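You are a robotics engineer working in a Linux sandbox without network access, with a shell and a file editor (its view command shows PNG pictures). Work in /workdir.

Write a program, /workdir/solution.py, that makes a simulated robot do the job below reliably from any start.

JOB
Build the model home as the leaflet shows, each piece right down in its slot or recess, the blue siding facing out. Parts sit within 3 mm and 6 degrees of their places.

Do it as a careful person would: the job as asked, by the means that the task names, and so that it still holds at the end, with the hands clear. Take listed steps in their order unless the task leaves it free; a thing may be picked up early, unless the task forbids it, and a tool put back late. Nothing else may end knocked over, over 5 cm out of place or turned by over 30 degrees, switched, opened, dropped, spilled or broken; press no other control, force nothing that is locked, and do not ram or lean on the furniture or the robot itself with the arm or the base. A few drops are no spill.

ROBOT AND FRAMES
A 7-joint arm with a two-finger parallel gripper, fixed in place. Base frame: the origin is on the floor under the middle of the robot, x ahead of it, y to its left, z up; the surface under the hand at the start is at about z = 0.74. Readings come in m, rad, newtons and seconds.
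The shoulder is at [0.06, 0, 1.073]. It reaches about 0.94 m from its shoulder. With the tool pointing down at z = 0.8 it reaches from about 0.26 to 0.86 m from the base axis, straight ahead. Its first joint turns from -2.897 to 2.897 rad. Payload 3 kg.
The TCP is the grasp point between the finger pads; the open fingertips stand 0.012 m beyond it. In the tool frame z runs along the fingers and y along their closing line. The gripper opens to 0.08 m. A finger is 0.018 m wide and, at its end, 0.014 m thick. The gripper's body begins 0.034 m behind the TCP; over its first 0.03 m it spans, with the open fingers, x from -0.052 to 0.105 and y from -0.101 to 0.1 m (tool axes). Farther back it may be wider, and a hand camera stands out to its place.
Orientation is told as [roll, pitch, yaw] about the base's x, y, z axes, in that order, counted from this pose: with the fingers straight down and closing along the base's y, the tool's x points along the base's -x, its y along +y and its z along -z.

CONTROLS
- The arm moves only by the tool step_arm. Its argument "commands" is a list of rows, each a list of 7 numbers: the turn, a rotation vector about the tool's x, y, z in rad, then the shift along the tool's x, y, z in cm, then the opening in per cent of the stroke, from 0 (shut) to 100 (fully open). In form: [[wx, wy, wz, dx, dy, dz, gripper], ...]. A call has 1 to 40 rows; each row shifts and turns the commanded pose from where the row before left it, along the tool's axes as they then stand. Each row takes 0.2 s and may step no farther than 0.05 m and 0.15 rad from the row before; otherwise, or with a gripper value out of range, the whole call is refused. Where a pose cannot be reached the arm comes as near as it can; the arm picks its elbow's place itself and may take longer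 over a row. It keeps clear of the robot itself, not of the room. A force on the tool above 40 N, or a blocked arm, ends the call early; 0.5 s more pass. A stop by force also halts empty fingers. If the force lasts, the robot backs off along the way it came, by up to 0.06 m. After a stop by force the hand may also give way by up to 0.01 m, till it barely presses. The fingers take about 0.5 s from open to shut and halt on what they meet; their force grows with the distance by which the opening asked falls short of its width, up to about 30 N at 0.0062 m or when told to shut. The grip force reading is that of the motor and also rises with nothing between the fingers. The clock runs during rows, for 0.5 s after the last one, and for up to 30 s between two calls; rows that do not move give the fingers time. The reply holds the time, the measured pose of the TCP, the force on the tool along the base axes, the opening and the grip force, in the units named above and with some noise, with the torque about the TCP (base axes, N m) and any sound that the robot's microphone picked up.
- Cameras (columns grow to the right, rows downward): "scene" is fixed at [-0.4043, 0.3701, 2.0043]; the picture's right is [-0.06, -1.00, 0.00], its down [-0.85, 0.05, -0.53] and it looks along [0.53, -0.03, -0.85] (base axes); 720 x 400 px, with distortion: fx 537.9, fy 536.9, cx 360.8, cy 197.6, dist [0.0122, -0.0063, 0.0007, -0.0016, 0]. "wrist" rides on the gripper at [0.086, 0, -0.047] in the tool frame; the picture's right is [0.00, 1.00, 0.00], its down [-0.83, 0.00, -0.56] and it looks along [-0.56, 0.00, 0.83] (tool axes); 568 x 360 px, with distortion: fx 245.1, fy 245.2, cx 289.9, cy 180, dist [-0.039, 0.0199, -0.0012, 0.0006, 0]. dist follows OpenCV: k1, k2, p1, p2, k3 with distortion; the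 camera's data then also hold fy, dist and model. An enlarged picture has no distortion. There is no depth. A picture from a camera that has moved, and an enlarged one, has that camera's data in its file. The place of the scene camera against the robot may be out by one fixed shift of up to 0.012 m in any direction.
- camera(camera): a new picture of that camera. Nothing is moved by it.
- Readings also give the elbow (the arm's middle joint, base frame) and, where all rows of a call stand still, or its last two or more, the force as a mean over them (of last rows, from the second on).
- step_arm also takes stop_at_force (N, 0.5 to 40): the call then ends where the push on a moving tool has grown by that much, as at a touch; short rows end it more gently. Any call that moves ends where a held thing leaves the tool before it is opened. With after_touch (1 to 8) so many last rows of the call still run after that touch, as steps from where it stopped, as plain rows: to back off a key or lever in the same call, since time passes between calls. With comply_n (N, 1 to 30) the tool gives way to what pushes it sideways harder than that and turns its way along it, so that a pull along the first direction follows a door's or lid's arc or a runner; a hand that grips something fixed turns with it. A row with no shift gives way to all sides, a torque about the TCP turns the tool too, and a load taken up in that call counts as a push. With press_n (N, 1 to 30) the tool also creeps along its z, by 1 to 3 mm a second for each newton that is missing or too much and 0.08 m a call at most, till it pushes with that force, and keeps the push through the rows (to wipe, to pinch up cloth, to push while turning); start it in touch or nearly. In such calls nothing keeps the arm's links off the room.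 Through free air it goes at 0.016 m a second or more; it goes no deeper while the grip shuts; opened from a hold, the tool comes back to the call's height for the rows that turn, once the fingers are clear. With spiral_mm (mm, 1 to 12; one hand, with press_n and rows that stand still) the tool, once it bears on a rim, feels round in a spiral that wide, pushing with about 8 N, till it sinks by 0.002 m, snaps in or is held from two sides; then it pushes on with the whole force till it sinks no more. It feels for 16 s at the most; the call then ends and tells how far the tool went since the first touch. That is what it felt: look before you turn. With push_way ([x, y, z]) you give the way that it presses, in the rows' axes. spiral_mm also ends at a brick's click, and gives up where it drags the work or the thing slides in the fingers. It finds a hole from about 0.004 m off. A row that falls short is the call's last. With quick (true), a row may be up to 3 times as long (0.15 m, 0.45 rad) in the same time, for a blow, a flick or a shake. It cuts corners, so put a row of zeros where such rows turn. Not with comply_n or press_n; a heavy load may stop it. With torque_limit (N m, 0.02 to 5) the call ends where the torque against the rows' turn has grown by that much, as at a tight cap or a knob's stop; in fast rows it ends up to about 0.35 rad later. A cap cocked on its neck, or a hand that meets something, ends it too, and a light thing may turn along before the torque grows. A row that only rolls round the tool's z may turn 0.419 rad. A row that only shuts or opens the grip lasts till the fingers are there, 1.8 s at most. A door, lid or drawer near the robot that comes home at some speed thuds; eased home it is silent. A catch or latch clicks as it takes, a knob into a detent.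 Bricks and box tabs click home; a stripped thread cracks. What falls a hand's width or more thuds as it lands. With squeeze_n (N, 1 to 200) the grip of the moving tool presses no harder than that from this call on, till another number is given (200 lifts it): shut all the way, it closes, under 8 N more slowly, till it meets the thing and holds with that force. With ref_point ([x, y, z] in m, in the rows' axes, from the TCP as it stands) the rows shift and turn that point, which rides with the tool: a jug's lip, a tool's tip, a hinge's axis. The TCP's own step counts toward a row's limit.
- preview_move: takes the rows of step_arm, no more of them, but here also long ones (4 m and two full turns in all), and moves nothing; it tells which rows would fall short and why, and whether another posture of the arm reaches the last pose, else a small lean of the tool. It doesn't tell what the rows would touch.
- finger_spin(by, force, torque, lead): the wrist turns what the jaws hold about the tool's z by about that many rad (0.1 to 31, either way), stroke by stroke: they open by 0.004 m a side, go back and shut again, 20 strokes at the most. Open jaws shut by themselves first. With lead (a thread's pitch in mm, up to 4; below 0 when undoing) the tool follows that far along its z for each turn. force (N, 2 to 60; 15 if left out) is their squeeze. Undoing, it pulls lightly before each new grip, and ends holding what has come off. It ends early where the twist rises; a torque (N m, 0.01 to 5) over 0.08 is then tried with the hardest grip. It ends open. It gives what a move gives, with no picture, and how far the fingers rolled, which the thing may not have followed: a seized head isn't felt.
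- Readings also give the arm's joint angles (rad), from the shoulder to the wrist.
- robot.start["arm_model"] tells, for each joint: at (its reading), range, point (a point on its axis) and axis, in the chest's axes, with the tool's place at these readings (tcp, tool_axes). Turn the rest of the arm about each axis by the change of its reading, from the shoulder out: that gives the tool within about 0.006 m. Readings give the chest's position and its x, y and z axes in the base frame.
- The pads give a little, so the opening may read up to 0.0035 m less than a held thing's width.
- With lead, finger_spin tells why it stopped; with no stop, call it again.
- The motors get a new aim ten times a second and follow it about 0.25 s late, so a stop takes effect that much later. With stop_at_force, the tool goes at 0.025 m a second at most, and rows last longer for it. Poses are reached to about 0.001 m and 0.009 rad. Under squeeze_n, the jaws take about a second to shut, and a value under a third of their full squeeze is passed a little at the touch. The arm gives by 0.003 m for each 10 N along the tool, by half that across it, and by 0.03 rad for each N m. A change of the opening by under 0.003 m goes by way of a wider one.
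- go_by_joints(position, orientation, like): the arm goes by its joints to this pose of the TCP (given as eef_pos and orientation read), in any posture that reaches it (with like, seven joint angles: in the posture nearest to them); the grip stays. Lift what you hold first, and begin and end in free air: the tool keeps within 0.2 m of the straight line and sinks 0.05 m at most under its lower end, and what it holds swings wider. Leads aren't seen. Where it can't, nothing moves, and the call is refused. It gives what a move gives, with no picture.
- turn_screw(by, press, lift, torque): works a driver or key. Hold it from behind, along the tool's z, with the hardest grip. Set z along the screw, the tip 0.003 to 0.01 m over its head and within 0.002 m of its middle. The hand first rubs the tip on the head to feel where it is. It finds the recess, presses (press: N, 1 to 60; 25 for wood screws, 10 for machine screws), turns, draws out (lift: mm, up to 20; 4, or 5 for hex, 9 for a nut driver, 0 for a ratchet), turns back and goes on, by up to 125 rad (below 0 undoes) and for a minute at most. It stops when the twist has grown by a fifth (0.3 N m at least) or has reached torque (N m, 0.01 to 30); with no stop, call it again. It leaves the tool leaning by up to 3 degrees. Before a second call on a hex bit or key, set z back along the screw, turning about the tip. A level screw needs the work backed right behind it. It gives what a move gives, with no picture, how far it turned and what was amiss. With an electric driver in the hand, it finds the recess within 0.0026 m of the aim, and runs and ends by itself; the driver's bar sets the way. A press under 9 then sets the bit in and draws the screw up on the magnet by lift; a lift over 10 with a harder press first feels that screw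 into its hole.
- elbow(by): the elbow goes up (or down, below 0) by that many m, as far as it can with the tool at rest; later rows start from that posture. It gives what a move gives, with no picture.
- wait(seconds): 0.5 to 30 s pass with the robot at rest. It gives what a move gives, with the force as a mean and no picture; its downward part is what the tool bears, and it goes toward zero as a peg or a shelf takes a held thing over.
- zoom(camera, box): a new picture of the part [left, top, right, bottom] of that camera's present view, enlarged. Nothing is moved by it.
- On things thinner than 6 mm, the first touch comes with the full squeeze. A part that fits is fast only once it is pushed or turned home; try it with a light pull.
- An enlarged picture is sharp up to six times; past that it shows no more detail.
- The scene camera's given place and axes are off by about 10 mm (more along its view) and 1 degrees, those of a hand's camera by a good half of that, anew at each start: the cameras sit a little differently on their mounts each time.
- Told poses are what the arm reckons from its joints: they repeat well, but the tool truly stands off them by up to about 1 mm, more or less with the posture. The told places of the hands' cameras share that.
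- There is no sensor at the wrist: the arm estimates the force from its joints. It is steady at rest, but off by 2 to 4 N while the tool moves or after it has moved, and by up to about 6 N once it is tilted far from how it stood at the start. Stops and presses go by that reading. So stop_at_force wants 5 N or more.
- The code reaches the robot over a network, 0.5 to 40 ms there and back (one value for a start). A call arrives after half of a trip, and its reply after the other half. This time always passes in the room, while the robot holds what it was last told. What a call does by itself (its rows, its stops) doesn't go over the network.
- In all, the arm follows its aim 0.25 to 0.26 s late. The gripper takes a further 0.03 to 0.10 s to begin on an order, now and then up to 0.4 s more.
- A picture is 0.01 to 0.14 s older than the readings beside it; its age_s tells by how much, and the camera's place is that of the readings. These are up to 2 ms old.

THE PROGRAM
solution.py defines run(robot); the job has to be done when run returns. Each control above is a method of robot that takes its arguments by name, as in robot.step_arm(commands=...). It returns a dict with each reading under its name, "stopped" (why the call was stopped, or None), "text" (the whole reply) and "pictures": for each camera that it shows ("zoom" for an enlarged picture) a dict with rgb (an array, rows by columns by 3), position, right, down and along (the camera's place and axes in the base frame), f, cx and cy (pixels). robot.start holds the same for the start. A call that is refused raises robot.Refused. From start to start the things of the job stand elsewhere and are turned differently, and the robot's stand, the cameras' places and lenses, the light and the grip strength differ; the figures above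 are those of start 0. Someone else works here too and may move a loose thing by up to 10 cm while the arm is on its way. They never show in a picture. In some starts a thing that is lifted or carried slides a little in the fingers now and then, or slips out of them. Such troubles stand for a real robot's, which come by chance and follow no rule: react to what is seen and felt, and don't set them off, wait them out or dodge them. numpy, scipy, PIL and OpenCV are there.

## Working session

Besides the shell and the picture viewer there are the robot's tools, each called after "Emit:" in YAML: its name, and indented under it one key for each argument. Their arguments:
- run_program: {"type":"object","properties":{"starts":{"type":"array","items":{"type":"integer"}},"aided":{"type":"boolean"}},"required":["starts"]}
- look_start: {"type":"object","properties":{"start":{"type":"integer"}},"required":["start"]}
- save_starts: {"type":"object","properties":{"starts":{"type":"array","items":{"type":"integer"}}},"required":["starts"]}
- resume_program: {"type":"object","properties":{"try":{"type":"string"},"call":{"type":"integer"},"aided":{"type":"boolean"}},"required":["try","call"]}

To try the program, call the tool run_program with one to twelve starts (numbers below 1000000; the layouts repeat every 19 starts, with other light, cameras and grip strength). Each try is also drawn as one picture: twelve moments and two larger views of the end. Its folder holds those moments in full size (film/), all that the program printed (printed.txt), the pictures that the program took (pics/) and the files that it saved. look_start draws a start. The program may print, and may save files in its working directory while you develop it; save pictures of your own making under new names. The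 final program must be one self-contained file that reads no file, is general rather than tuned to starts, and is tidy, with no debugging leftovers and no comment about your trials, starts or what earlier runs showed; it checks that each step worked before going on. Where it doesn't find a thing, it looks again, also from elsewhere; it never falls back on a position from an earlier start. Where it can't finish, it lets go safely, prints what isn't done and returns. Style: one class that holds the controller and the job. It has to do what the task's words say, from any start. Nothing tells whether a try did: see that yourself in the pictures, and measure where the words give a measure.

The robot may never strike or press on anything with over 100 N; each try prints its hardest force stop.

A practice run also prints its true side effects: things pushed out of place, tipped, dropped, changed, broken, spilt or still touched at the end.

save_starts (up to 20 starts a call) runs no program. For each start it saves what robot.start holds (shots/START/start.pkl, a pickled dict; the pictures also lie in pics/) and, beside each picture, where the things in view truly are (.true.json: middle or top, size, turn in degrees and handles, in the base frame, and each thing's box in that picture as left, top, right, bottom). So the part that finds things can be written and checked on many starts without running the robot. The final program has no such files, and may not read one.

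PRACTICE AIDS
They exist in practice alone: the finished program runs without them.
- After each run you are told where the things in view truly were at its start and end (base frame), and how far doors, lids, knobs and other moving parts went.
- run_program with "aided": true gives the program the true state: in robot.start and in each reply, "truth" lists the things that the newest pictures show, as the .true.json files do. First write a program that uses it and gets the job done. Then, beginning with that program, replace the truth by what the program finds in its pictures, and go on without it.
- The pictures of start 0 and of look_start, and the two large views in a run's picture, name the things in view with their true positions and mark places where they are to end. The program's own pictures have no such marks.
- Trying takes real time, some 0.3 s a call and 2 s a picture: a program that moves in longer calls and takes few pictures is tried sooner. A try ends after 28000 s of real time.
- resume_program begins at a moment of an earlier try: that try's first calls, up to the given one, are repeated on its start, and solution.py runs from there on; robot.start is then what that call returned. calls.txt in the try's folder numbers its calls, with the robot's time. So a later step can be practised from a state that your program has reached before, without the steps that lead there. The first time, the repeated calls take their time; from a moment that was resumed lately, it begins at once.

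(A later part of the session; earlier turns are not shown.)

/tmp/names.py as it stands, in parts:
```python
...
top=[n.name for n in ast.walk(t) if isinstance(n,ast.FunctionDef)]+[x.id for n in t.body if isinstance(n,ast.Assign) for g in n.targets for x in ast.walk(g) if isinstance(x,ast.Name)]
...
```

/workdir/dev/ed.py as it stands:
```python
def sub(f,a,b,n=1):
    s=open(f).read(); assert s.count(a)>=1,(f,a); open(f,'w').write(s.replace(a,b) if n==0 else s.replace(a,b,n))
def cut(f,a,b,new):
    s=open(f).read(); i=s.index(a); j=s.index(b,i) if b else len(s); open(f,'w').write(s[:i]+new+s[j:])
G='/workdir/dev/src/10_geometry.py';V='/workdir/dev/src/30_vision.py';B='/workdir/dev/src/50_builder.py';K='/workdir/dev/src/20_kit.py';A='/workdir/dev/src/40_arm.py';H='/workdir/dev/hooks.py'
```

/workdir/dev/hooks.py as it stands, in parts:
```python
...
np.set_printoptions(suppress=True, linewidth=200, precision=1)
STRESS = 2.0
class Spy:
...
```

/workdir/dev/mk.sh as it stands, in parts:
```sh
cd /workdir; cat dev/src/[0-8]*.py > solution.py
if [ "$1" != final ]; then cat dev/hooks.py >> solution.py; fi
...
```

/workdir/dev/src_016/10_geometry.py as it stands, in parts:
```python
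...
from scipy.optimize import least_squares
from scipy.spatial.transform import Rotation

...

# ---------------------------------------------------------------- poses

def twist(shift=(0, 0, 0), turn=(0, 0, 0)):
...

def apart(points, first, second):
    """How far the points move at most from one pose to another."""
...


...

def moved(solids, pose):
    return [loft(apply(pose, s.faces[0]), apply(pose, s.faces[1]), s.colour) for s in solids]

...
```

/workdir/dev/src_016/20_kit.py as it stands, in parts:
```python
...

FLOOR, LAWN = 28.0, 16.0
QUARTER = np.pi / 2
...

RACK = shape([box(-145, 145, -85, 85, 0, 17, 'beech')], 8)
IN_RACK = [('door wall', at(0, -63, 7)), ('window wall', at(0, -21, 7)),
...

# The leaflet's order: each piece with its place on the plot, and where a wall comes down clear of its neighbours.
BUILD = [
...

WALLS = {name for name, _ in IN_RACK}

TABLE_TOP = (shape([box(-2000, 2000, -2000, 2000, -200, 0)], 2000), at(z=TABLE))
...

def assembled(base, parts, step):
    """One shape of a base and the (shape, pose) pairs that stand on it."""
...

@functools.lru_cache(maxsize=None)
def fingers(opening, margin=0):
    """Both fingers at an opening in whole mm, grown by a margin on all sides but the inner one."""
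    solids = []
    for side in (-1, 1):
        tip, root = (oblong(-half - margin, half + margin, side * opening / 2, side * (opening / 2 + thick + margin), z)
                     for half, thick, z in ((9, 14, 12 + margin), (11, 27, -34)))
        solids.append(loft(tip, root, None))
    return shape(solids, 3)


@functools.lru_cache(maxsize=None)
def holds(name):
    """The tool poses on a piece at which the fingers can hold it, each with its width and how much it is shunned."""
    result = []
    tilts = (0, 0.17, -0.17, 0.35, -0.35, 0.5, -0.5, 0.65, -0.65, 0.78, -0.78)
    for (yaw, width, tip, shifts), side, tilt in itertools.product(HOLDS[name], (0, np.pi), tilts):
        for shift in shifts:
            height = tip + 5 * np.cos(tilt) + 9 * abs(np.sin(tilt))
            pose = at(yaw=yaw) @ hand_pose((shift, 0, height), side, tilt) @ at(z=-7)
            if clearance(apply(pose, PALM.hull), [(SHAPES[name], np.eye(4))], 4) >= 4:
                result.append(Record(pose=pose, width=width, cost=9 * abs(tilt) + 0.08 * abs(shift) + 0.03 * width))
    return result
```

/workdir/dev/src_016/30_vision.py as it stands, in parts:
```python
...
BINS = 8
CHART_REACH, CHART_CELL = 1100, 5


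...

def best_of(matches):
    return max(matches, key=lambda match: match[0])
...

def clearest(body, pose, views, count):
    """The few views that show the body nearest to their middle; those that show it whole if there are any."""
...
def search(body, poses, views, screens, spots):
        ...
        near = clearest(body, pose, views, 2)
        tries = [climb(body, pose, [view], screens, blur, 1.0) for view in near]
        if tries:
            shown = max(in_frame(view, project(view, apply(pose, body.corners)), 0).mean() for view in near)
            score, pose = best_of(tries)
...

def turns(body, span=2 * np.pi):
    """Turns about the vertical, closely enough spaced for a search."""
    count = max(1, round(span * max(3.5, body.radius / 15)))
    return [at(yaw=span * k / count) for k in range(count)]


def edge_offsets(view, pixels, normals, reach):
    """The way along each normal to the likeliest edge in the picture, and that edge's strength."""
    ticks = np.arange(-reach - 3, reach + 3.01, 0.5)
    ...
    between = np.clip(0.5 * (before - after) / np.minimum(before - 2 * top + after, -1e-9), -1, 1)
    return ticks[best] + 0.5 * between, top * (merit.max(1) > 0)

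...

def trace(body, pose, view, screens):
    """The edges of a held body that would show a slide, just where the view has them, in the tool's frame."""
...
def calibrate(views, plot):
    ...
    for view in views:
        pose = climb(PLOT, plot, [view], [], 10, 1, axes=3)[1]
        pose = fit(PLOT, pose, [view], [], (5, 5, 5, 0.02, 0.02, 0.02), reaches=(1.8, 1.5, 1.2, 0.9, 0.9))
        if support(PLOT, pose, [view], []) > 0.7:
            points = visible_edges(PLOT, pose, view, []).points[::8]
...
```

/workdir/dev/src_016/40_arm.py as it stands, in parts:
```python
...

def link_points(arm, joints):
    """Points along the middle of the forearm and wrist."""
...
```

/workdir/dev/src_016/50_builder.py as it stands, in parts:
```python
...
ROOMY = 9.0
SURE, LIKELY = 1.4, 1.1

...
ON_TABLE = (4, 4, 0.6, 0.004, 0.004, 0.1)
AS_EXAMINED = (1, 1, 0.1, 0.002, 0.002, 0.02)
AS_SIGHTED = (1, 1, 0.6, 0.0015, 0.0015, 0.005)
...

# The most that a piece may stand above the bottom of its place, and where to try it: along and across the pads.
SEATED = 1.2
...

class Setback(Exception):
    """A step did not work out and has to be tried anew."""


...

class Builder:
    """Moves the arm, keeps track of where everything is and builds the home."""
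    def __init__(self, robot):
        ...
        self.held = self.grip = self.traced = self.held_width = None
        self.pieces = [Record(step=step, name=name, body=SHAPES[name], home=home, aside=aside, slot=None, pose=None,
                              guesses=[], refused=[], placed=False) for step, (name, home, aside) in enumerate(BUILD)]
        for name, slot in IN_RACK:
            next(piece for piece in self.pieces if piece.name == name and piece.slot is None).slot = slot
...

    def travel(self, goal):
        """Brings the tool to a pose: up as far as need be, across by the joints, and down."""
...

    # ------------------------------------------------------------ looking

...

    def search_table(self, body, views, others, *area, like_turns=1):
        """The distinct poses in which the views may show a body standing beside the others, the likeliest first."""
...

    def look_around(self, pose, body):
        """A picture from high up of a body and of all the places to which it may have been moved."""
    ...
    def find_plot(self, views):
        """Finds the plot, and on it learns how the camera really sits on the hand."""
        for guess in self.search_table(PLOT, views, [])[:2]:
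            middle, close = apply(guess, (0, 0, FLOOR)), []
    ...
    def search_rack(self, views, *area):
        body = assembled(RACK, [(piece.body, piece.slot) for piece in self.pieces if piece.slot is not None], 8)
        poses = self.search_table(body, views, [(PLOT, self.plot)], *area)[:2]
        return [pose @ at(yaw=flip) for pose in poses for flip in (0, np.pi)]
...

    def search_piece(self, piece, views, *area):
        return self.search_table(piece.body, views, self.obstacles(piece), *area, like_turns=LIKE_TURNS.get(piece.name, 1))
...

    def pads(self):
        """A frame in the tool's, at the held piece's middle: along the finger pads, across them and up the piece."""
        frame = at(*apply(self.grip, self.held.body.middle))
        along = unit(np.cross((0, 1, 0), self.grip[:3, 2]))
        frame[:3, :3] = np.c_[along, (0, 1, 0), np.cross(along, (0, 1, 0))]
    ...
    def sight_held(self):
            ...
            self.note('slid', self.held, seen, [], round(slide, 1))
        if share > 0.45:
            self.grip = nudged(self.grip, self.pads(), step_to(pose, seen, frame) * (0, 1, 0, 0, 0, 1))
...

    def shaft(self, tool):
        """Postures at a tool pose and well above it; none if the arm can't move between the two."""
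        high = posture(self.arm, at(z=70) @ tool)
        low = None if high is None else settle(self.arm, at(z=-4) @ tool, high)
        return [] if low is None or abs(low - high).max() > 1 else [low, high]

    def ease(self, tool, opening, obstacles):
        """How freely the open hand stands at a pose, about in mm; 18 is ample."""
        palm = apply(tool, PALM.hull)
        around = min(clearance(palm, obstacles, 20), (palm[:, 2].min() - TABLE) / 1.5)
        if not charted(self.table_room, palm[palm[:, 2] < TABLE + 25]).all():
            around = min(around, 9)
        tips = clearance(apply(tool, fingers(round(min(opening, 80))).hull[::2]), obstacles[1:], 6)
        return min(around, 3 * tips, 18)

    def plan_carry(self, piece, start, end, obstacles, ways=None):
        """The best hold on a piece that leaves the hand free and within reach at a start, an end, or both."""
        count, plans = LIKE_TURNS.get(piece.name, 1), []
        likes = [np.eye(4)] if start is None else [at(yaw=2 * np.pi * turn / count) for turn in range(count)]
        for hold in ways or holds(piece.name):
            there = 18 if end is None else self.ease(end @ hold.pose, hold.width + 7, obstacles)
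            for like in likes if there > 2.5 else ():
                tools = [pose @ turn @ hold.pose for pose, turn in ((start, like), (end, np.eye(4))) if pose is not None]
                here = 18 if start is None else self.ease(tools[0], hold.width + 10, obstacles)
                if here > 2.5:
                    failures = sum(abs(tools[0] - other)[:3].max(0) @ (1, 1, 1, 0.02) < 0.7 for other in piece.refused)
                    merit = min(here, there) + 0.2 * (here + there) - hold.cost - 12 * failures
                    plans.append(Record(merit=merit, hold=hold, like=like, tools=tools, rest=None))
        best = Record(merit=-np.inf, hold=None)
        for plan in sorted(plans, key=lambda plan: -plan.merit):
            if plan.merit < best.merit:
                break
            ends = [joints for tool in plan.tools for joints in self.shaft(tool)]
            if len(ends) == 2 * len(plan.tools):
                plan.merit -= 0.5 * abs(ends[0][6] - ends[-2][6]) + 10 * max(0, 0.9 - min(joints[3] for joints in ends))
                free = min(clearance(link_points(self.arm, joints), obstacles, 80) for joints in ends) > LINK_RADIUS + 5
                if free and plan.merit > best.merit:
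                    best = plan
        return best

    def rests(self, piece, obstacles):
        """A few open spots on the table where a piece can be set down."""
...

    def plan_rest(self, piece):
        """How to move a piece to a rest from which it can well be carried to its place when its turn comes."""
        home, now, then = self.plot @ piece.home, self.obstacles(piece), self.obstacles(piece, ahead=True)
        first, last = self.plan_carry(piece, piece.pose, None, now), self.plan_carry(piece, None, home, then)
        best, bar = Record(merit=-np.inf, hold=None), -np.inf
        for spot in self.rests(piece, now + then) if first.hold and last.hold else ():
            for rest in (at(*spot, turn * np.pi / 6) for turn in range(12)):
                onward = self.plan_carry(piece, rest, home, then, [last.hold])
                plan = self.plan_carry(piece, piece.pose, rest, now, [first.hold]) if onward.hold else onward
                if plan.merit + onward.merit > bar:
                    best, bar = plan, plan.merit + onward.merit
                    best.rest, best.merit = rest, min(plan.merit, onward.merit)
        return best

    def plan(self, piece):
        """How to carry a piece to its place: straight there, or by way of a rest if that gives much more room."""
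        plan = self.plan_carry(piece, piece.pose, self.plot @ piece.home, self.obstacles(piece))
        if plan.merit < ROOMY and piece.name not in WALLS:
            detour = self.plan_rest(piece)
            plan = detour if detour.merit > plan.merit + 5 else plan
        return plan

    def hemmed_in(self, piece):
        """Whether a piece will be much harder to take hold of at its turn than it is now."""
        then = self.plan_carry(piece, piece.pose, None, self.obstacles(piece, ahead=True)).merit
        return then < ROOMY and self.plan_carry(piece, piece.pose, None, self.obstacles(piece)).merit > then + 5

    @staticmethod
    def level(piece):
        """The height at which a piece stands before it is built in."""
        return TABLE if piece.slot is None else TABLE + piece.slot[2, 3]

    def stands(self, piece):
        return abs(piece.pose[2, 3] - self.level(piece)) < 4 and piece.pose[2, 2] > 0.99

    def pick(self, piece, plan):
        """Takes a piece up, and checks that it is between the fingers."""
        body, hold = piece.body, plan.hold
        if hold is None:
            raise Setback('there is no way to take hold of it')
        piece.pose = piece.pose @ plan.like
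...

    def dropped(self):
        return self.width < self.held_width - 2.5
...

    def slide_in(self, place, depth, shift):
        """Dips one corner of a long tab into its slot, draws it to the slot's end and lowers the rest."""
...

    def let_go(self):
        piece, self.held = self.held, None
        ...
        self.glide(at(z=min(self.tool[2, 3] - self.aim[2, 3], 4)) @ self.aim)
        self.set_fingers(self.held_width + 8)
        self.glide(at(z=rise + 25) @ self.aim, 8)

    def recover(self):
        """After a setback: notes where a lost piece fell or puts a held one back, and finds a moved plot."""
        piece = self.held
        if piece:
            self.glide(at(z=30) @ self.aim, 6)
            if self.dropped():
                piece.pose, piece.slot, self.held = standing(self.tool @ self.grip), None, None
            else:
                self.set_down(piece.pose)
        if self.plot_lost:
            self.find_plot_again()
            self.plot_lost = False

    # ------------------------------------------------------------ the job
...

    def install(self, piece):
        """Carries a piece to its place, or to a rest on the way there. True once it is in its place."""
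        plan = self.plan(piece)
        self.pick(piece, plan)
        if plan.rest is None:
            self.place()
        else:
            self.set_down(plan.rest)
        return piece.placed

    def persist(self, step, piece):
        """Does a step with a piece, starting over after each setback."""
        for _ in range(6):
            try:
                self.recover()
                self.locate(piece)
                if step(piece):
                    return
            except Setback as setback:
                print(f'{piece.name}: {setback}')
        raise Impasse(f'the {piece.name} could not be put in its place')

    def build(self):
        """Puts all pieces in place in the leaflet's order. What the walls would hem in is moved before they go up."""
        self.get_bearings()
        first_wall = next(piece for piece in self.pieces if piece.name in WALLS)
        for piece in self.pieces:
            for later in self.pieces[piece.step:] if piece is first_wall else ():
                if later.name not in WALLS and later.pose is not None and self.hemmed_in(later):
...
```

```bash
cd /workdir; cat > /tmp/e.py <<'E'
exec(open('/workdir/dev/ed.py').read())
# ---- geometry
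sub(G,"from scipy.spatial.transform","from scipy.spatial import ConvexHull\nfrom scipy.spatial.transform")
sub(G,'''def apart(points''','''def swivelled(pose, point, turn):
    """The pose turned about a point by a rotation vector."""
    return nudged(pose, at(*point), (0, 0, 0, *turn))


def apart(points''')
sub(G,'''def moved(solids''','''def lowered(body, pose):
    """The pose raised or lowered till the body's lowest corner is at the height of zero."""
    return at(z=-apply(pose, body.corners)[:, 2].min()) @ pose


def moved(solids''')
sub(G,'''# ---------------------------------------------------------------- poses
''','''def best_of(choices):
    """The choice whose first item, its merit, is the highest."""
    return max(choices, key=lambda choice: choice[0])


# ---------------------------------------------------------------- poses
''')
# ---- kit
sub(K,"FLOOR, LAWN = 28.0, 16.0","FLOOR, LAWN, RACK_TOP, RACK_FLOOR = 28.0, 16.0, 17.0, 7.0")
cut(K,"RACK = shape(","# The leaflet's order",'''RACK = shape([box(-145, 145, -85, 85, 0, RACK_TOP, 'beech')], 8)
IN_RACK = [(name, at(x, y, RACK_FLOOR)) for name, x, y in (
    ('door wall', 0, -63), ('window wall', 0, -21), ('partition', -75.3, 21), ('partition', 75.3, 21),
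    ('end wall', -75.3, 63), ('end wall', 75.3, 63))]

''')
sub(K,"WALLS = {name for name, _ in IN_RACK}","WALLS = {name for name, _ in IN_RACK}\nSMALL = set(SHAPES) - WALLS - {'roof'}")
cut(K,"@functools.lru_cache(maxsize=None)\ndef holds(name):",None,'''@functools.lru_cache(maxsize=None)
def holds(name):
    """The tool poses on an upright piece at which the fingers can hold it, and how much each is shunned."""
    result = []
    tilts = (0, 0.17, -0.17, 0.35, -0.35, 0.5, -0.5, 0.65, -0.65, 0.78, -0.78)
    for (yaw, width, tip, shifts), side, tilt in itertools.product(HOLDS[name], (0, np.pi), tilts):
        for shift in shifts:
            height = tip + 5 * np.cos(tilt) + 9 * abs(np.sin(tilt))
            pose = at(yaw=yaw) @ hand_pose((shift, 0, height), side, tilt) @ at(z=-7)
            if clearance(apply(pose, PALM.hull), [(SHAPES[name], np.eye(4))], 4) >= 4:
                cost = 9 * abs(tilt) + 0.08 * abs(shift) + 0.03 * width
                result.append(Record(pose=pose, width=width, opening=width + 10, cost=cost))
    return result


def lying_holds(body, pose, tilts=(0, 0.25, -0.25, 0.5, -0.5)):
    """Holds on a small piece that has fallen over, across each of its level axes."""
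    result, middle, ground = [], apply(pose, body.middle), apply(pose, body.corners)[:, 2].min()
    for axis, side, tilt, back in itertools.product(range(3), (QUARTER, -QUARTER), tilts, (6, 10, 14, 18)):
        tool = hand_pose(middle, np.arctan2(pose[1, axis], pose[0, axis]) + side, tilt) @ at(z=-back)
        width, tips = (body.high - body.low)[axis], apply(tool, fingers(0).corners)[:, 2].min()
        if abs(pose[2, axis]) < 0.5 and tips > ground + 1.5 and clearance(apply(tool, PALM.hull), [(body, pose)], 4) >= 4:
            cost = 9 * abs(tilt) + 0.4 * back + 5 * (axis == 2)
            result.append(Record(pose=inverse(pose) @ tool, width=width, opening=min(width + 22, 80), cost=cost))
    return result


@functools.lru_cache(maxsize=None)
def resting_poses(name):
    """How a piece can rest about the origin: upright first and, if it is small, on each side and on its top."""
    body, result = SHAPES[name], [np.eye(4)]
    facets = ConvexHull(body.corners).equations
    for way in ((0, 1, 0), (0, -1, 0), (1, 0, 0), (-1, 0, 0), (0, 0, 1)) if name in SMALL else ():
        normal = facets[np.argmax(facets[:, :3] @ way / -(facets @ (*body.middle, 1))), :3]
        turn = unit(np.cross(UP, normal) + (1e-6, 0, 0)) * np.arccos(np.clip(-normal[2], -1, 1))
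        result.append(lowered(body, twist(turn=turn) @ at(*-body.middle)))
    return result


@functools.lru_cache(maxsize=None)
def tipping(name, side):
    """How to tip a lying piece toward upright: a hold from a low slant, and the leaning pose to let it go in."""
    body, lying, ways = SHAPES[name], resting_poses(name)[side], []
    for hold, dip in itertools.product(lying_holds(body, lying, (0.7, 0.76, 0.82)), (0.4, 0.46, 0.52, 0.58)):
        tool = lying @ hold.pose
        leaning = lowered(body, hand_pose(tool[:3, 3], yaw_of_hand(tool), -dip) @ inverse(hold.pose))
        palm, tips = (min(apply(pose @ hold.pose, part.corners)[:, 2].min() for pose in (lying, leaning))
                      for part in (PALM, fingers(0)))
        if leaning[2, 2] > lying[2, 2] + 0.6 and palm > 4.5 and tips > 1.5:
            turned = np.linalg.norm(turn_of(leaning @ inverse(lying)))
            ways.append((30 * turned + 0.1 * hold.width - hold.cost, hold, leaning))
    return best_of(ways)[1:]


''')
# ---- vision
cut(V,"def best_of(matches):","def clearest",'''def climb(body, pose, views, screens, blur, finest, axes=2, pivots=(UP,)):
    """Improves a pose by ever finer shifts along the first few axes and turns about the pivots."""
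    body = thinned(body, 600)
    while True:
        shifts = lattice(2 * blur, blur / 1.5, axes)
        for pivot in pivots:
            trials = [swivelled(pose, apply(pose, body.middle), pivot * k * blur / body.radius) for k in (0, -1, 1, -2, 2)]
            scores = np.array([rate(body, trial, views, screens, shifts, blur) for trial in trials])
            best, shift = np.unravel_index(scores.argmax(), scores.shape)
            pose = at(*shifts[shift]) @ trials[best]
        if blur <= finest:
            return pose
        blur = max(blur / 2, finest)


''')
cut(V,"        tries = [climb(body, pose, [view]","            shown = max(",'''        climbed = [climb(body, pose, [view], screens, blur, 1.0) for view in near]
        tries = [(rate(body, pose, [view], screens, STILL, 1.0)[0], pose) for pose, view in zip(climbed, near)]
        if tries:
''')
sub(V,"CHART_REACH, CHART_CELL = 1100, 5","CHART_REACH, CHART_CELL = 1100, 5\nSTILL = np.zeros((1, 3))")
sub(V,"pose = climb(PLOT, plot, [view], [], 10, 1, axes=3)[1]","pose = climb(PLOT, plot, [view], [], 10, 1, axes=3)")
sub(V,"if support(PLOT, pose, [view], []) > 0.7:","if support(PLOT, pose, [view], []) > 0.67:")
sub(V,"and that edge's strength.","and how far that edge rises above the grain.")
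sub(V,"return ticks[best] + 0.5 * between, top * (merit.max(1) > 0)","return ticks[best] + 0.5 * between, np.maximum(top - 2 * np.percentile(slope, 25), 0) * (merit.max(1) > 0)")
sub(V,'''def turns(body, span=2 * np.pi):
    """Turns about the vertical, closely enough spaced for a search."""
    count = max(1, round(span * max(3.5, body.radius / 15)))
    return [at(yaw=span * k / count) for k in range(count)]
''','''def turns(body, like=1):
    """Turns about the vertical, closely enough spaced for a search of a body with so many like turns."""
    span = 2 * np.pi / like
    count = max(1, round(span * max(3.5, body.radius / 15)))
    return [at(yaw=span * k / count) for k in range(count)]


def attitudes(name, fallen):
    """The turns to try in a search for a piece: upright, and if it may have fallen also on its other sides."""
    body = SHAPES[name]
    lying = [turn @ pose for pose in resting_poses(name)[1:] for turn in turns(body)]
    return turns(body, LIKE_TURNS.get(name, 1)) + (lying if fallen else [])
''')
sub(V,'''def trace(body''','''def likeness(body, pose, views, screens):
    """How surely all the views show the body in a pose: about 0.5 by chance, and up to 2."""
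    return rate(body, pose, views, screens, STILL, 0.7)[0] + min(support(body, pose, [v], screens, 0.9) for v in views)


def trace(body''')
# ---- builder
sub(B,"SURE, LIKELY = 1.4, 1.1","CLEAR, SURE, LIKELY = 1.65, 1.4, 1.05")
sub(B,"AS_EXAMINED =","ANYHOW = (3, 3, 3, 0.1, 0.1, 0.1)\nAS_EXAMINED =")
cut(B,"# The most that a piece may","\n\nclass Setback",'''# Where to try a piece's place, one time after another: along and across the finger pads.
FEELERS = ((0, 0), (-0.8, 0), (1.3, 0.9), (-1.3, -0.9), (1.3, -0.9), (-1.3, 0.9), (3, 0), (-3, 0))
HOVER = 90.0
''')
sub(B,'''slot=None, pose=None,
                              guesses=[], refused=[], placed=False) for step, (name, home, aside) in enumerate(BUILD)]''','''slot=None,
                              pose=None, refuge=None, guesses=[], trail=[], tried=[], placed=False)
                       for step, (name, home, aside) in enumerate(BUILD)]''')
cut(B,"    def travel(self, goal):","    # ------------------------------------------------------------ looking",'''    def routes(self, goal):
        """Ways to a pose, the lowest and most direct first: a pose to rise to, and postures to pass from there."""
        final, lowest = posture(self.arm, goal), min(self.aim[2, 3], goal[2, 3])
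        rises = (0, 15, 30, 50, 70, 95, 120, 150, 190, 240, 300, 380) if final is not None else ()
        for inward, rise in itertools.product((0, 100, 200), rises):
            start, end = (at(z=max(lowest + rise - pose[2, 3], 0)) @ pose for pose in (self.aim, goal))
            first, last = settle(self.arm, start, self.joints), settle(self.arm, end, final)
            if first is None:
                start, first = self.aim, self.joints
            stops = [first, last]
            if inward and last is not None:
                middle = forward(self.arm, (first + last) / 2)[0]
                way = 0.7 * UP - unit((middle[:3, 3] - SHOULDER) * (1, 1, 0))
                stops.insert(1, settle(self.arm, at(*inward * way) @ middle, (first + last) / 2))
            if all(joints is not None for joints in stops):
                yield start, stops

    def travel(self, goal):
        """Brings the tool to a pose: up as far as need be, across by the joints, and down."""
        obstacles, best = self.obstacles() + [TABLE_TOP], (0, None, None)
        for start, stops in self.routes(goal):
            room = min(self.room(joints, obstacles) for joints in stepping(stops, 0.05))
            best = best_of([best, (room - 0.5 * len(stops), start, stops)])
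            if room > 22:
                break
        room, start, stops = best
        if room < 5:
            raise Setback('there is no free way for the arm')
        arrived = start[2, 3] - self.aim[2, 3] < 1 or self.glide(start)
        for joints in stepping(stops, (0.6, 0.5, 1, 0.7, 1, 1, 2.2))[1:]:
            arrived = arrived and self.hop(joints)
        if not (arrived and (np.allclose(self.aim[:3, 3], goal[:3, 3], atol=0.5) or self.reach(goal))):
            raise Setback(f'the arm was stopped on its way ({self.stopped})')

''')
sub(A,'''def link_points''','''def stepping(stops, most):
    """Postures that pass through the stops, with steps of at most so much in each joint."""
    result = stops[:1]
    for first, last in zip(stops, stops[1:]):
        result += list(np.linspace(first, last, int((abs(last - first) / most).max()) + 2)[1:])
    return result


def link_points''')
cut(B,"    def search_table(","    def look_around",'''    def grounded(self, spots):
        """The points on the table, the plot or the rack that lie under some spots."""
        spots = spots * (1, 1, 0) + TABLE * UP
        for body, pose in filter(is_fixture, self.obstacles()):
            for level in (LAWN, RACK_TOP, FLOOR):
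                probes = apply(inverse(pose), spots) * (1, 1, 0) + (level - 0.5) * UP
                spots[gaps(body.planes, probes).min(1) < 0, 2] = TABLE + level
        return spots

    def search_table(self, body, poses, views, others, *area, anywhere=False):
        """The distinct poses in which the views may show a body beside the others, the likeliest first.

        The body is looked for on the table; anywhere means on the plot and the rack as well.
        """
        spots = self.free_spots([thing for thing in others if not (anywhere and is_fixture(thing))], 1.5 * grain(body), *area)
        found = []
        for score, pose in search(body, poses, views, [], self.grounded(spots) if anywhere else spots):
            distinct = all(apart(body.middle, pose, other) > 25 for other in found)
            if score > 0.3 and distinct and (anywhere or clearance(apply(pose, body.hull), filter(is_fixture, others)) > -2):
                found.append(pose)
        return found

''')
sub(K,'''def assembled(''','''def is_fixture(thing):
    return thing[0] is PLOT or thing[0] is RACK


def assembled(''')
sub(B,"self.search_table(PLOT, views, [])[:2]","self.search_table(PLOT, turns(PLOT), views, [])[:2]")
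sub(B,"self.search_table(body, views, [(PLOT, self.plot)], *area)","self.search_table(body, turns(body), views, [(PLOT, self.plot)], *area)")
cut(B,"    def search_piece(","    def pads(self)",'''    def search_piece(self, piece, views, *area, fallen=False):
        return self.search_table(piece.body, attitudes(piece.name, fallen), views, self.obstacles(piece), *area, anywhere=fallen)

    def sightings(self, piece, views, *area):
        """The poses in which the views may show a piece: in its rack, standing on the table, or fallen."""
        for rack in self.search_rack(views, *area)[:3] if piece.slot is not None else ():
            self.put_rack(rack)
            yield piece.pose
        if not piece.trail:
            yield from self.search_piece(piece, views, *area)[:3]
        if piece.trail or not area:
            yield from self.search_piece(piece, views, *area, fallen=True)[:3]

    def likely_poses(self, piece):
        """Where a piece may be: where it was, near there or along the way it was carried, as surveyed, or anywhere."""
        last = piece.pose
        if last is not None:
            yield last
            for pose in piece.trail or [last if piece.slot is None else self.rack]:
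                view = self.look_around(pose, piece.body if piece.slot is None else RACK)
                yield from self.sightings(piece, [view], pose[:3, 3], 130)
        yield from piece.guesses
        yield from self.sightings(piece, self.survey(0.26))

    def view_twice(self, body, pose, screens):
        """Close pictures of a body from two sides on which little hides it."""
        middle, skin, distance, views = apply(pose, body.middle), apply(pose, body.skin[::5]), 190 + 0.6 * body.radius, []

        def drawback(yaw):
            eye = (self.vantage(middle, distance, yaw) @ self.told_mount)[:3, 3]
            unseen = np.any([hidden(*screen, eye, skin) for screen in screens], 0).mean()
            return abs(wrap(yaw - heading(middle))) + 6 * unseen

        yaws = sorted(yaw_of(pose) + QUARTER * np.arange(4), key=drawback)
        for _ in range(2):
            taken = self.go_and_face(middle, distance, yaws)
            if taken is not None:
                views.append(self.look(apply(pose, body.corners), 20))
                yaws = [yaw for yaw in yaws if abs(np.sin(yaw - taken)) > 0.6] + [taken + 0.5, taken - 0.5]
        return views

    def match(self, piece, guess, views, screens):
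        """How surely the views show a piece near a guessed pose, and its pose in them.

        Unless it clearly stands as guessed, it is also tried on its other sides and leaning.
        """
        body, middle = piece.body, apply(guess, piece.body.middle)

        def judged(pose, play, doubt):
            pose = fit(body, pose, views, screens, play, reaches=(1.5, 1.2, 0.9, 0.9))
            return likeness(body, pose, views, screens) - doubt, pose

        flips = [guess] + ([] if piece.name in LIKE_TURNS else [swivelled(guess, middle, np.pi * UP)])
        matches = [judged(climb(body, pose, views, screens, 3, 0.7), ON_TABLE, 0) for pose in flips]
        if best_of(matches)[0] < CLEAR:
            if piece.name in SMALL:
                found = search(body, attitudes(piece.name, True), views, screens, self.grounded(middle + lattice(24, 4)))
                matches += [judged(climb(body, pose, views, screens, 1.5, 0.7), ON_TABLE, 0.05) for _, pose in found[:6]]
            for pose in (guess, best_of(matches)[1]):
                matches.append(judged(climb(body, pose, views, screens, 2.8, 0.7, 3, pose[:3, :3].T), ANYHOW, 0.08))
        self.note('examine', piece, best_of(matches)[1], views, ' '.join('%.2f' % m[0] for m in matches))
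        return best_of(matches)

    def examine(self, piece, guess):
        """Takes a close look at where a piece may be; returns how surely it is there, and its pose."""
        screens = self.obstacles(piece)
        views = self.view_twice(piece.body, guess, screens)
        return self.match(piece, guess, views, screens) if views else (0, guess)

    def note(self, *what):
        pass

    def locate(self, piece):
        """Makes sure of where a piece is, going through its likely poses until one is beyond doubt."""
        best, seen, middle = (0, None), [], piece.body.middle
        for guess in self.likely_poses(piece):
            if all(apart(piece.body.corners, guess, other) > 5 for other in seen):
                merit, pose = self.examine(piece, guess)
                if merit > 0.9 and apart(middle, pose, guess) > 15:
                    merit, pose = self.examine(piece, pose)
                seen.append(pose)
                best = best_of([best, (merit, pose)])
                if merit > (LIKELY if apart(middle, pose, self.plot @ piece.home) < 8 else SURE):
                    break
        if best[0] < LIKELY:
            raise Impasse(f'the {piece.name} was not found')
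        piece.pose, piece.trail = best[1], []

    def sight_plot(self):
        """Corrects the plot's pose from a picture; False if that shows the plot to be elsewhere."""
        view, start = self.look(apply(self.plot, self.house.corners), 0), self.plot
        screens = [(piece.body, view.tool @ self.grip if piece is self.held else piece.pose)
                   for piece in self.pieces if not piece.placed and piece.pose is not None]
        if visible_edges(self.house, start, view, screens).weights.sum() < 25:
            return True
        matches = []
        for guess, doubt in ((start, 0), (climb(self.house, start, [view], screens, 3, 0.75), 0.08)):
            pose = fit(self.house, guess, [view], screens, AS_SIGHTED, reaches=(1.8, 1.2, 0.9, 0.9))
            matches.append((support(self.house, pose, [view], screens, least=25) - doubt, pose))
        merit, pose = best_of(matches)
        self.note('plot', None, pose, [view], ' '.join('%.2f' % m[0] for m in matches))
        if merit > 0.4:
            self.plot = standing(pose)
        return merit > 0.4

    def find_plot_again(self):
        """Finds the plot at or near where it was."""
        last, beside = self.plot, [self.leaflet] if self.leaflet else []
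        moved_to = self.search_table(self.house, turns(PLOT), [self.look_around(last, PLOT)], beside, last[:3, 3], 130)
        for self.plot in moved_to[:2] + [last]:
            middle = apply(self.plot, self.house.middle)
            if self.go_and_face(middle, 300, heading(middle) + np.array([0, 0.8, -0.8])) is not None and self.sight_plot():
                return
        raise Impasse('the plot was not found again')

''')
sub(B,"along the finger pads, across them and up the piece.","along the finger pads, across them and up.")
sub(B,"np.cross((0, 1, 0), self.grip[:3, 2])","np.cross((0, 1, 0), UP @ self.tool[:3, :3])")
sub(B,"if share > 0.45:","if share > 0.42:")
cut(B,"    def shaft(self","    def rests(self",'''    def shaft(self, tool):
        """Postures at a tool pose and well above it; none if the arm can't move between the two."""
        high = posture(self.arm, at(z=HOVER) @ tool)
        low = None if high is None else settle(self.arm, at(z=-4) @ tool, high)
        return [] if low is None or abs(low - high).max() > 1 else [low, high]

    def ease(self, tool, opening, obstacles, in_place=False):
        """How freely the open hand stands at a pose, about in mm; 18 is ample."""
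        palm = apply(tool, PALM.hull)
        height = palm[:, 2].min() - TABLE
        around = min(clearance(palm, obstacles, 20), 4 + height / 2 if height > 3.5 else 0)
        if not charted(self.table_room, palm[palm[:, 2] < TABLE + 25]).all():
            around = min(around, max(around / 2, 3))
        beside = [thing for thing in obstacles if not (in_place and thing[0] is PLOT)]
        return min(around, 3 * clearance(apply(tool, fingers(round(opening)).hull[::2]), beside, 6), 18)

    def plan_carry(self, piece, start, end, obstacles, ways=None):
        """The best hold on a piece that leaves the hand free and within reach at a start, an end, or both."""
        lying = start is not None and start[2, 2] < 0.7
        count, plans = 1 if start is None or lying else LIKE_TURNS.get(piece.name, 1), []
        for hold in ways or (lying_holds(piece.body, start) if lying else holds(piece.name)):
            there = 18 if end is None else self.ease(end @ hold.pose, hold.width + 7, obstacles, True)
            for like in [at(yaw=2 * np.pi * turn / count) for turn in range(count)] if there > 2.5 else ():
                tools = [pose @ turn @ hold.pose for pose, turn in ((start, like), (end, np.eye(4))) if pose is not None]
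                here = 18 if start is None else self.ease(tools[0], hold.opening, obstacles)
                if here > 2.5:
                    failures = sum(abs(tools[0] - other)[:3].max(0) @ (1, 1, 1, 0.02) < 0.7 for other in piece.tried)
                    merit = min(here, there) + 0.2 * (here + there) - hold.cost - 8 * failures
                    plans.append(Record(merit=merit, hold=hold, like=like, tools=tools, rest=None))
        best = no_plan()
        for plan in sorted(plans, key=lambda plan: -plan.merit):
            if plan.merit < best.merit:
                break
            ends = [joints for tool in plan.tools for joints in self.shaft(tool)]
            if len(ends) == 2 * len(plan.tools):
                plan.merit -= 0.5 * abs(ends[0][6] - ends[-2][6]) + 10 * max(0, 0.9 - min(joints[3] for joints in ends))
                free = min(clearance(link_points(self.arm, joints), obstacles, 80) for joints in ends) > LINK_RADIUS + 5
                if free and plan.merit > best.merit:
                    best = plan
        return best

    def plan_onward(self, piece, side, frame, obstacles, ways=None):
        """The carry for a piece that rests on a side in a frame: to its place if it is upright, else a tip upward."""
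        if not side:
            return self.plan_carry(piece, frame, self.plot @ piece.home, obstacles, ways)
        hold, leaning = tipping(piece.name, side)
        plan = self.plan_carry(piece, frame @ resting_poses(piece.name)[side], frame @ leaning, obstacles, [hold])
        plan.rest = frame @ leaning
        return plan

''')
sub(B,'''class Builder:''','''def no_plan():
    return Record(merit=-np.inf, hold=None, rest=None)


class Builder:''')
cut(B,"    def plan_rest(self","    def dropped(self)",'''    def plan_rest(self, piece):
        """How to move a piece to a rest from which it can well be carried on when its turn comes.

        Where no hold fits it squarely, one that is askew will do: the fingers turn the piece as they shut.
        """
        now, then, side = self.obstacles(piece), self.obstacles(piece, ahead=True), self.footing(piece)[0]
        for skew in (0, 0.3, -0.3, 0.6, -0.6)[:5 if side else 3]:
            start = swivelled(piece.pose, apply(piece.pose, piece.body.middle), skew * UP)
            first = self.plan_carry(piece, start, None, now)
            if first.hold:
                break
        last, best, bar = self.plan_carry(piece, None, self.plot @ piece.home, then), no_plan(), -np.inf
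        for spot in self.rests(piece, now + then) if first.hold and last.hold else ():
            for frame in (at(*spot, turn * np.pi / 6) for turn in range(12)):
                onward, rest = self.plan_onward(piece, side, frame, then, [last.hold]), frame @ resting_poses(piece.name)[side]
                plan = self.plan_carry(piece, start, rest, now, [first.hold]) if onward.hold else onward
                if plan.merit + onward.merit > bar:
                    best, bar = plan, plan.merit + onward.merit
                    best.rest, best.merit = rest, min(plan.merit, onward.merit)
                    best.like = inverse(piece.pose) @ start @ plan.like
        return best

    def plan(self, piece):
        """How to carry a piece on: directly, or by way of a rest if it isn't level or that gives much more room."""
        (side, frame), obstacles = self.footing(piece), self.obstacles(piece)
        if piece.name in WALLS:
            return self.plan_onward(piece, side, piece.pose, obstacles)
        plan = no_plan() if frame is None else self.plan_onward(piece, side, frame, obstacles)
        if plan.merit < ROOMY:
            detour = self.plan_rest(piece)
            plan = detour if detour.merit > plan.merit + (1.5 if side else 5) else plan
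        return plan

    def hemmed_in(self, piece):
        """Whether a piece will be much harder to take hold of at its turn than it is now."""
        then = self.plan_carry(piece, piece.pose, None, self.obstacles(piece, ahead=True)).merit
        return then < ROOMY and self.plan_carry(piece, piece.pose, None, self.obstacles(piece)).merit > then + 5

    def blocker(self, piece):
        """A loose piece that keeps the hand from this one, if there is any."""
        loose = [other for other in self.pieces[piece.step + 1:] if other.name not in WALLS and other.pose is not None]
        for other in sorted(loose, key=lambda other: apart(np.zeros(3), other.pose, piece.pose))[:3]:
            obstacles = [thing for thing in self.obstacles(piece) if thing[1] is not other.pose]
            if self.plan_carry(piece, piece.pose, None, obstacles).hold:
                return other
        return None

    @staticmethod
    def footing(piece):
        """The side on which a piece rests, and the frame on the table or in the rack in which it does.

        There is no such frame if the piece leans or lies on something else.
        """
        poses = resting_poses(piece.name)
        side = int(np.argmax([pose[2, :3] @ piece.pose[2, :3] for pose in poses]))
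        frame, level = piece.pose @ inverse(poses[side]), TABLE + RACK_FLOOR * (piece.name in WALLS)
        return side, standing(frame, level) if abs(frame[2, 3] - level) < 3.5 and frame[2, 2] > 0.995 else None

    def pick(self, piece, plan):
        """Takes a piece up, and checks that it is between the fingers."""
        body, hold, (side, frame) = piece.body, plan.hold, self.footing(piece)
        if hold is None:
            raise Setback('there is no way to take hold of it')
        if frame is not None:
            piece.pose = frame @ resting_poses(piece.name)[side]
        grasp = piece.pose @ plan.like @ hold.pose
        piece.tried.append(grasp)
        rise = apply(piece.pose, body.corners)[:, 2].max() - apply(grasp, fingers(0).corners)[:, 2].min()
        self.travel(at(z=rise + 25) @ grasp)
        self.set_fingers(hold.opening)
        view, screens = self.look(apply(piece.pose, body.corners)), self.obstacles(piece)
        pose = fit(body, piece.pose, [view], screens, AS_EXAMINED, reaches=(1.8, 1.5, 1.2, 0.9, 0.9))
        share = support(body, pose, [view], screens, 0.9)
        self.note('pick', piece, pose, [view], '%.2f merit %.1f tilt %.2f side %d%s final %s' % (share, plan.merit, np.arccos(-grasp[2, 2]), side, '?' * (frame is None), plan.rest is None))
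        if share < 0.48:
            raise Setback('it has moved')
        piece.pose, grasp = pose, pose @ plan.like @ hold.pose
        if not (self.reach(at(z=rise + 8) @ grasp) and self.glide(grasp, 4, stop_at_force=8)):
            self.glide(at(z=rise + 25) @ self.aim)
            raise Setback('the hand met something')
        self.set_fingers(0)
        self.note('grasp', piece, pose, [], round(self.width, 1))
        if not -3.5 < self.width - hold.width < 1.5:
            self.set_fingers(hold.opening)
            self.glide(at(z=rise + 25) @ self.aim)
            raise Setback('the fingers missed it')
        off = inverse(self.tool) @ grasp
        self.held, self.held_width, self.traced, piece.slot = piece, self.width, None, None
        self.grip = twist(off[:3, 3] * (1, 0, 1), turn_of(off) * (0, 1, 0)) @ inverse(hold.pose)
        if frame is not None:
            piece.refuge = pose @ plan.like
        elif plan.rest is not None:
            piece.refuge = plan.rest
        piece.pose = pose @ plan.like
        self.sight_held()
        self.glide(at(z=18) @ self.aim, 4)
        self.check_grip()

''')
cut(B,"    def slide_in(self","    def let_go(self)",'''    def slide_in(self, place, depth, shift, aside):
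        """Dips one corner of a wall's tab into its slot, draws it to the slot's end and lowers the rest."""
        half = foot(self.held.body)[:, 0].max()
        way = 1 if aside @ place[:2, 0] + 0.5 * shift[0] >= 0 else -1
        tipped = twist((way * half, 0, 0), (0, way * (0.02 + 3.5 / half), 0)) @ at(-way * half)
        entry, end = (place @ at(way * k * (1.7 + half / 80 + 0.6 * abs(shift[0]))) @ tipped for k in (-1.1, 0.7))
        self.reach(self.over(entry, depth + 3, (0, shift[1])), 3)
        self.note('entry', self.held, self.tool @ self.grip, [], shift)
        if self.glide(self.over(entry, depth - 4.5, (0, shift[1])), 0.7, stop_at_force=6):
            self.glide(self.over(end, depth - 4.5), 0.7, stop_at_force=6)
            self.note('end', self.held, self.tool @ self.grip, [], '%s %s' % (bool(self.stopped), self.force))
            drawn = inverse(place @ tipped) @ self.tool @ self.grip
            self.glide(self.over(place @ at(drawn[0, 3] - 0.5 * way), depth - 6), 0.7, stop_at_force=8)

    def feel_in(self, place, depth, shift):
        """Lowers the held piece onto its place. On the rim, one that stands firmly feels round for the opening."""
        self.reach(self.over(place, depth + 3, shift), 3)
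        self.note('entry', self.held, self.tool @ self.grip, [], shift)
        if self.push_down(place, 5) > 0.3 * depth and self.held.name not in WALLS | {'tree'}:
            self.rows([[0] * 6] * 2, press_n=10, spiral_mm=3, push_way=(-UP @ self.tool[:3, :3]).tolist())
            self.aim = self.tool
            self.note('spiral', self.held, self.tool @ self.grip, [], '%.1f %s' % (self.height_over(place), self.force))

    def insert(self, place, depth, aside, take_aim):
        """Brings the held piece down into a place, which is asked for anew after each look.

        After some tries, partly in will do: let go, the piece settles or can be gripped afresh.
        """
        wall, long = self.held.name in WALLS, self.held.body.radius > 120
        for attempt, shift in enumerate(FEELERS):
            take_aim()
            if wall and not attempt:
                self.gauge(at(*aside, depth) @ place())
            if wall and (attempt or long):
                self.slide_in(place(), depth, shift, aside)
            else:
                self.feel_in(place(), depth, shift)
            if self.height_over(place()) < depth - 0.5 and self.push_down(place(), 12) < (0.3 if attempt < 3 else 0.7) * depth:
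                return
            self.glide(at(z=max(depth + 8 - self.height_over(place()), 3)) @ self.aim, 3)
        raise Setback('it does not go into its place')

    def place(self):
        """Sets the held piece down in its place and lets go."""
        piece = self.held
        depth, aside = DEPTHS[piece.name], self.plot[:2, :2] @ piece.aside
        rise = min(max(self.house.high[2] - piece.home[2, 3], depth) + 24, HOVER)
        self.travel(self.over(at(*aside) @ self.plot @ piece.home, rise))
        self.take_aim()
        approach = at(*aside) @ self.plot @ piece.home
        self.reach(self.over(approach, rise))
        if not self.glide(self.over(approach, depth + 14), 5, stop_at_force=8):
            self.check_grip()
            raise Setback('it met something above its place')
        self.insert(lambda: self.plot @ piece.home, depth, aside, self.take_aim)
        self.let_go()

    def seated(self, piece):
        """Whether a piece, as just seen, is right down in its place and the right way round."""
        if apart(piece.body.middle, piece.pose, self.plot @ piece.home) > 20:
            return False
        self.sight_plot()
        off, like = inverse(self.plot @ piece.home) @ piece.pose, LIKE_TURNS.get(piece.name, 1)
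        lift, shift = apply(off, foot(piece.body))[:, 2].max(), np.linalg.norm(off[:2, 3])
        self.note('inspect', piece, piece.pose, [], 'lift %.1f shift %.1f tilt %.1f' % (lift, shift, np.degrees(np.arccos(off[2, 2]))))
        return lift < 2.7 and shift < 3 and off[2, 2] > 0.996 and abs(wrap(like * yaw_of(off))) < 0.3 * like

    def set_down(self, place):
        """Stands the held piece on the table or back in the rack, and lets go."""
        self.travel(self.over(place, 35))
        if self.held.name in WALLS:
            self.insert(lambda: place, RACK_TOP - RACK_FLOOR, 6 * place[:2, 1], self.sight_held)
            self.held.slot = inverse(self.rack) @ place
        else:
            self.sight_held()
            self.reach(self.over(place, 16), 5)
            self.push_down(place, 8)
        self.let_go()

''')
sub(B,"self.set_fingers(self.held_width + 8)","self.set_fingers(self.held_width + 8)")
cut(B,"    def recover(self):","        if self.plot_lost:",'''    def recover(self):
        """After a setback: notes where a lost piece may have fallen or puts a held one back, and finds a moved plot."""
        piece = self.held
        if piece:
            self.glide(at(z=30) @ self.aim, 6)
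            if self.dropped():
                start, end = piece.pose, self.tool @ self.grip
                count = int(np.linalg.norm((end - start)[:2, 3]) / 160 + 1.5)
                piece.trail = [at(*spot, yaw_of(end)) for spot in self.grounded(np.linspace(end[:3, 3], start[:3, 3], count))]
                piece.pose, piece.guesses, self.held = piece.trail[0], [start], None
            else:
                self.set_down(piece.pose if piece.refuge is None else piece.refuge)
''')
cut(B,"    def install(self","    def build(self)",'''    def install(self, piece):
        """Takes a piece one carry further toward its place. True once it is seen to sit there."""
        if self.seated(piece):
            piece.placed = True
            self.house = assembled(PLOT, [(other.body, other.home) for other in self.pieces if other.placed], 5)
            return True
        plan = self.plan(piece)
        blocker = None if plan.hold else self.blocker(piece)
        if blocker:
            self.persist(self.move_aside, blocker)
        else:
            self.pick(piece, plan)
            self.place() if plan.rest is None else self.set_down(plan.rest)
        return False

    def persist(self, step, piece):
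        """Looks at a piece and does a step with it, again and again till the step says that it is done."""
        for _ in range(12):
            try:
                self.recover()
                self.locate(piece)
                if step(piece):
                    return
            except Setback as setback:
                print(f'{piece.name}: {setback}')
        raise Impasse(f'the {piece.name} could not be put in its place')

''')
sub(B,"            self.place() if plan.rest is None else self.set_down(plan.rest)\n","            if plan.rest is None:\n                self.place()\n            else:\n                self.set_down(plan.rest)\n")
sub(H,"STRESS = 2.0","STRESS = 0")
E
python3 /tmp/e.py && sh dev/mk.sh && python3 dev/names.py; cat > /tmp/t.py <<'E'
exec(open('/workdir/dev/core.py').read())
for n in sorted(SMALL):
    for s in range(1,6):
        ly=resting_poses(n)[s]
        try: h,le=tipping(n,s)
        except Exception as e: print(n,s,'NONE');continue
        t0,t1=ly@h.pose,le@h.pose
        print(n,s,'from %.0f to %.0f'%(np.degrees(np.arccos(ly[2,2])),np.degrees(np.arccos(le[2,2]))),'w',h.width,'tilt %.2f dip %.2f'%(np.arccos(-t0[2,2]),np.arccos(-t1[2,2])),'back %.0f'%np.linalg.norm(h.pose[:3,3]-SHAPES[n].middle),'palm %.1f %.1f'%tuple(apply(t,PALM.corners)[:,2].min() for t in(t0,t1)),'tips %.1f %.1f'%tuple(apply(t,fingers(0).corners)[:,2].min() for t in(t0,t1)),len(lying_holds(SHAPES[n],ly)))
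E
OMP_NUM_THREADS=1 python3 /tmp/t.py
```

```text
1839 solution.py
undefined set()
unused ['run', 'run']
no attr set()
bathtub 1 NONE
bathtub 2 NONE
bathtub 3 NONE
bathtub 4 NONE
bathtub 5 NONE
bed 1 NONE
bed 2 NONE
bed 3 NONE
bed 4 NONE
bed 5 NONE
kitchen counter 1 NONE
kitchen counter 2 NONE
kitchen counter 3 NONE
kitchen counter 4 NONE
kitchen counter 5 NONE
porch 1 NONE
porch 2 NONE
porch 3 NONE
porch 4 NONE
porch 5 NONE
sofa 1 NONE
sofa 2 NONE
sofa 3 NONE
sofa 4 NONE
sofa 5 NONE
steps 1 NONE
steps 2 NONE
steps 3 NONE
steps 4 NONE
steps 5 NONE
tree 1 NONE
tree 2 NONE
tree 3 NONE
tree 4 NONE
tree 5 NONE
```

```bash
cd /workdir; cat > /tmp/t2.py <<'E'
exec(open('/workdir/dev/core.py').read())
ly=resting_poses('sofa')[1];print(ly);print(len(lying_holds(SHAPES['sofa'],ly,(0.7,0.76,0.82))))
tipping('sofa',1)
E
OMP_NUM_THREADS=1 python3 /tmp/t2.py 2>&1 | tail -12
```

```text
 [  0.     0.     0.     1.  ]]
36
Traceback (most recent call last):
  File "/tmp/t2.py", line 3, in <module>
    tipping('sofa',1)
    ~~~~~~~^^^^^^^^^^
  File "/workdir/dev/src/20_kit.py", line 174, in tipping
    return best_of(ways)[1:]
           ~~~~~~~^^^^^^
  File "/workdir/dev/src/10_geometry.py", line 25, in best_of
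    return max(choices, key=lambda choice: choice[0])
ValueError: max() iterable argument is empty
```

```bash
cd /workdir; python3 - <<'E'
exec(open('/workdir/dev/ed.py').read())
sub(K,"(0.7, 0.76, 0.82)), (0.4","(-0.7, -0.76, -0.82)), (0.4")
sub(K,"yaw_of_hand(tool), -dip)","yaw_of_hand(tool), dip)")
E
OMP_NUM_THREADS=1 python3 /tmp/t.py
```

```text
bathtub 1 from 90 to 17 w 20.0 tilt 0.82 dip 0.46 back 10 palm 12.3 7.1 tips 11.1 9.0 80
bathtub 2 from 90 to 17 w 20.0 tilt 0.82 dip 0.46 back 10 palm 12.3 7.1 tips 11.1 9.0 80
bathtub 3 from 90 to 20 w 38.0 tilt 0.76 dip 0.46 back 10 palm 7.6 4.9 tips 2.4 6.8 72
bathtub 4 from 90 to 20 w 38.0 tilt 0.76 dip 0.46 back 10 palm 7.6 4.9 tips 2.4 6.8 72
bathtub 5 from 180 to 107 w 20.0 tilt 0.76 dip 0.52 back 10 palm 7.3 6.5 tips 2.1 14.8 72
bed 1 from 90 to 17 w 32.0 tilt 0.82 dip 0.46 back 6 palm 13.6 8.0 tips 12.3 9.8 80
bed 2 from 90 to 17 w 32.0 tilt 0.82 dip 0.46 back 6 palm 13.6 8.0 tips 12.3 9.8 80
bed 3 from 90 to 17 w 46.0 tilt 0.82 dip 0.46 back 6 palm 6.6 6.0 tips 5.3 7.8 80
bed 4 from 90 to 17 w 46.0 tilt 0.82 dip 0.46 back 6 palm 6.6 6.0 tips 5.3 7.8 80
bed 5 from 167 to 90 w 32.0 tilt 0.76 dip 0.58 back 14 palm 8.7 5.1 tips 3.5 19.7 64
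kitchen counter 1 from 90 to 17 w 66.0 tilt 0.76 dip 0.52 back 14 palm 8.7 6.7 tips 3.4 14.9 64
kitchen counter 2 from 90 to 17 w 66.0 tilt 0.76 dip 0.52 back 14 palm 8.7 6.7 tips 3.4 14.9 64
kitchen counter 3 from 90 to 13 w 16.4 tilt 0.82 dip 0.52 back 6 palm 23.6 5.2 tips 22.3 13.4 72
kitchen counter 4 from 90 to 13 w 16.4 tilt 0.82 dip 0.52 back 6 palm 23.6 5.2 tips 22.3 13.4 72
kitchen counter 5 from 151 to 99 w 16.4 tilt 0.82 dip 0.58 back 10 palm 4.5 13.1 tips 3.3 27.8 80
porch 1 from 90 to 13 w 64.0 tilt 0.82 dip 0.52 back 10 palm 7.3 6.3 tips 6.1 14.6 80
porch 2 from 90 to 13 w 64.0 tilt 0.82 dip 0.52 back 10 palm 7.3 6.3 tips 6.1 14.6 80
porch 3 from 90 to 13 w 28.0 tilt 0.82 dip 0.52 back 6 palm 22.6 6.9 tips 21.3 15.2 76
porch 4 from 90 to 13 w 28.0 tilt 0.82 dip 0.52 back 6 palm 22.6 6.9 tips 21.3 15.2 76
porch 5 from 180 to 107 w 64.0 tilt 0.82 dip 0.46 back 6 palm 8.6 7.4 tips 7.4 9.2 80
sofa 1 from 90 to 20 w 46.0 tilt 0.76 dip 0.46 back 10 palm 7.6 6.9 tips 2.4 8.8 72
sofa 2 from 90 to 20 w 46.0 tilt 0.76 dip 0.46 back 10 palm 7.6 6.9 tips 2.4 8.8 72
sofa 3 from 90 to 17 w 20.0 tilt 0.82 dip 0.46 back 6 palm 13.6 6.7 tips 12.3 8.6 80
sofa 4 from 90 to 17 w 20.0 tilt 0.82 dip 0.46 back 6 palm 13.6 6.7 tips 12.3 8.6 80
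sofa 5 from 161 to 99 w 20.0 tilt 0.82 dip 0.58 back 14 palm 5.9 6.4 tips 4.6 21.1 72
steps 1 from 90 to 20 w 28.0 tilt 0.76 dip 0.46 back 14 palm 8.5 6.2 tips 3.2 8.0 64
steps 2 from 90 to 20 w 28.0 tilt 0.76 dip 0.46 back 14 palm 8.5 6.2 tips 3.2 8.0 64
steps 3 from 90 to 20 w 16.0 tilt 0.82 dip 0.40 back 6 palm 4.6 7.8 tips 3.3 3.2 80
steps 4 from 90 to 20 w 16.0 tilt 0.82 dip 0.40 back 6 palm 4.6 7.8 tips 3.3 3.2 80
steps 5 from 147 to 78 w 28.0 tilt 0.76 dip 0.46 back 14 palm 7.2 5.5 tips 2.0 7.3 26
tree 1 from 89 to 12 w 21.4 tilt 0.76 dip 0.58 back 10 palm 8.0 9.2 tips 2.8 23.9 72
tree 2 from 89 to 12 w 21.4 tilt 0.76 dip 0.58 back 10 palm 8.0 9.2 tips 2.8 23.9 72
tree 3 from 89 to 12 w 21.4 tilt 0.76 dip 0.58 back 10 palm 8.0 9.2 tips 2.8 23.9 72
tree 4 from 89 to 12 w 21.4 tilt 0.76 dip 0.58 back 10 palm 8.0 9.2 tips 2.8 23.9 72
tree 5 from 180 to 110 w 21.4 tilt 0.82 dip 0.40 back 6 palm 19.7 8.2 tips 18.4 3.6 80
```

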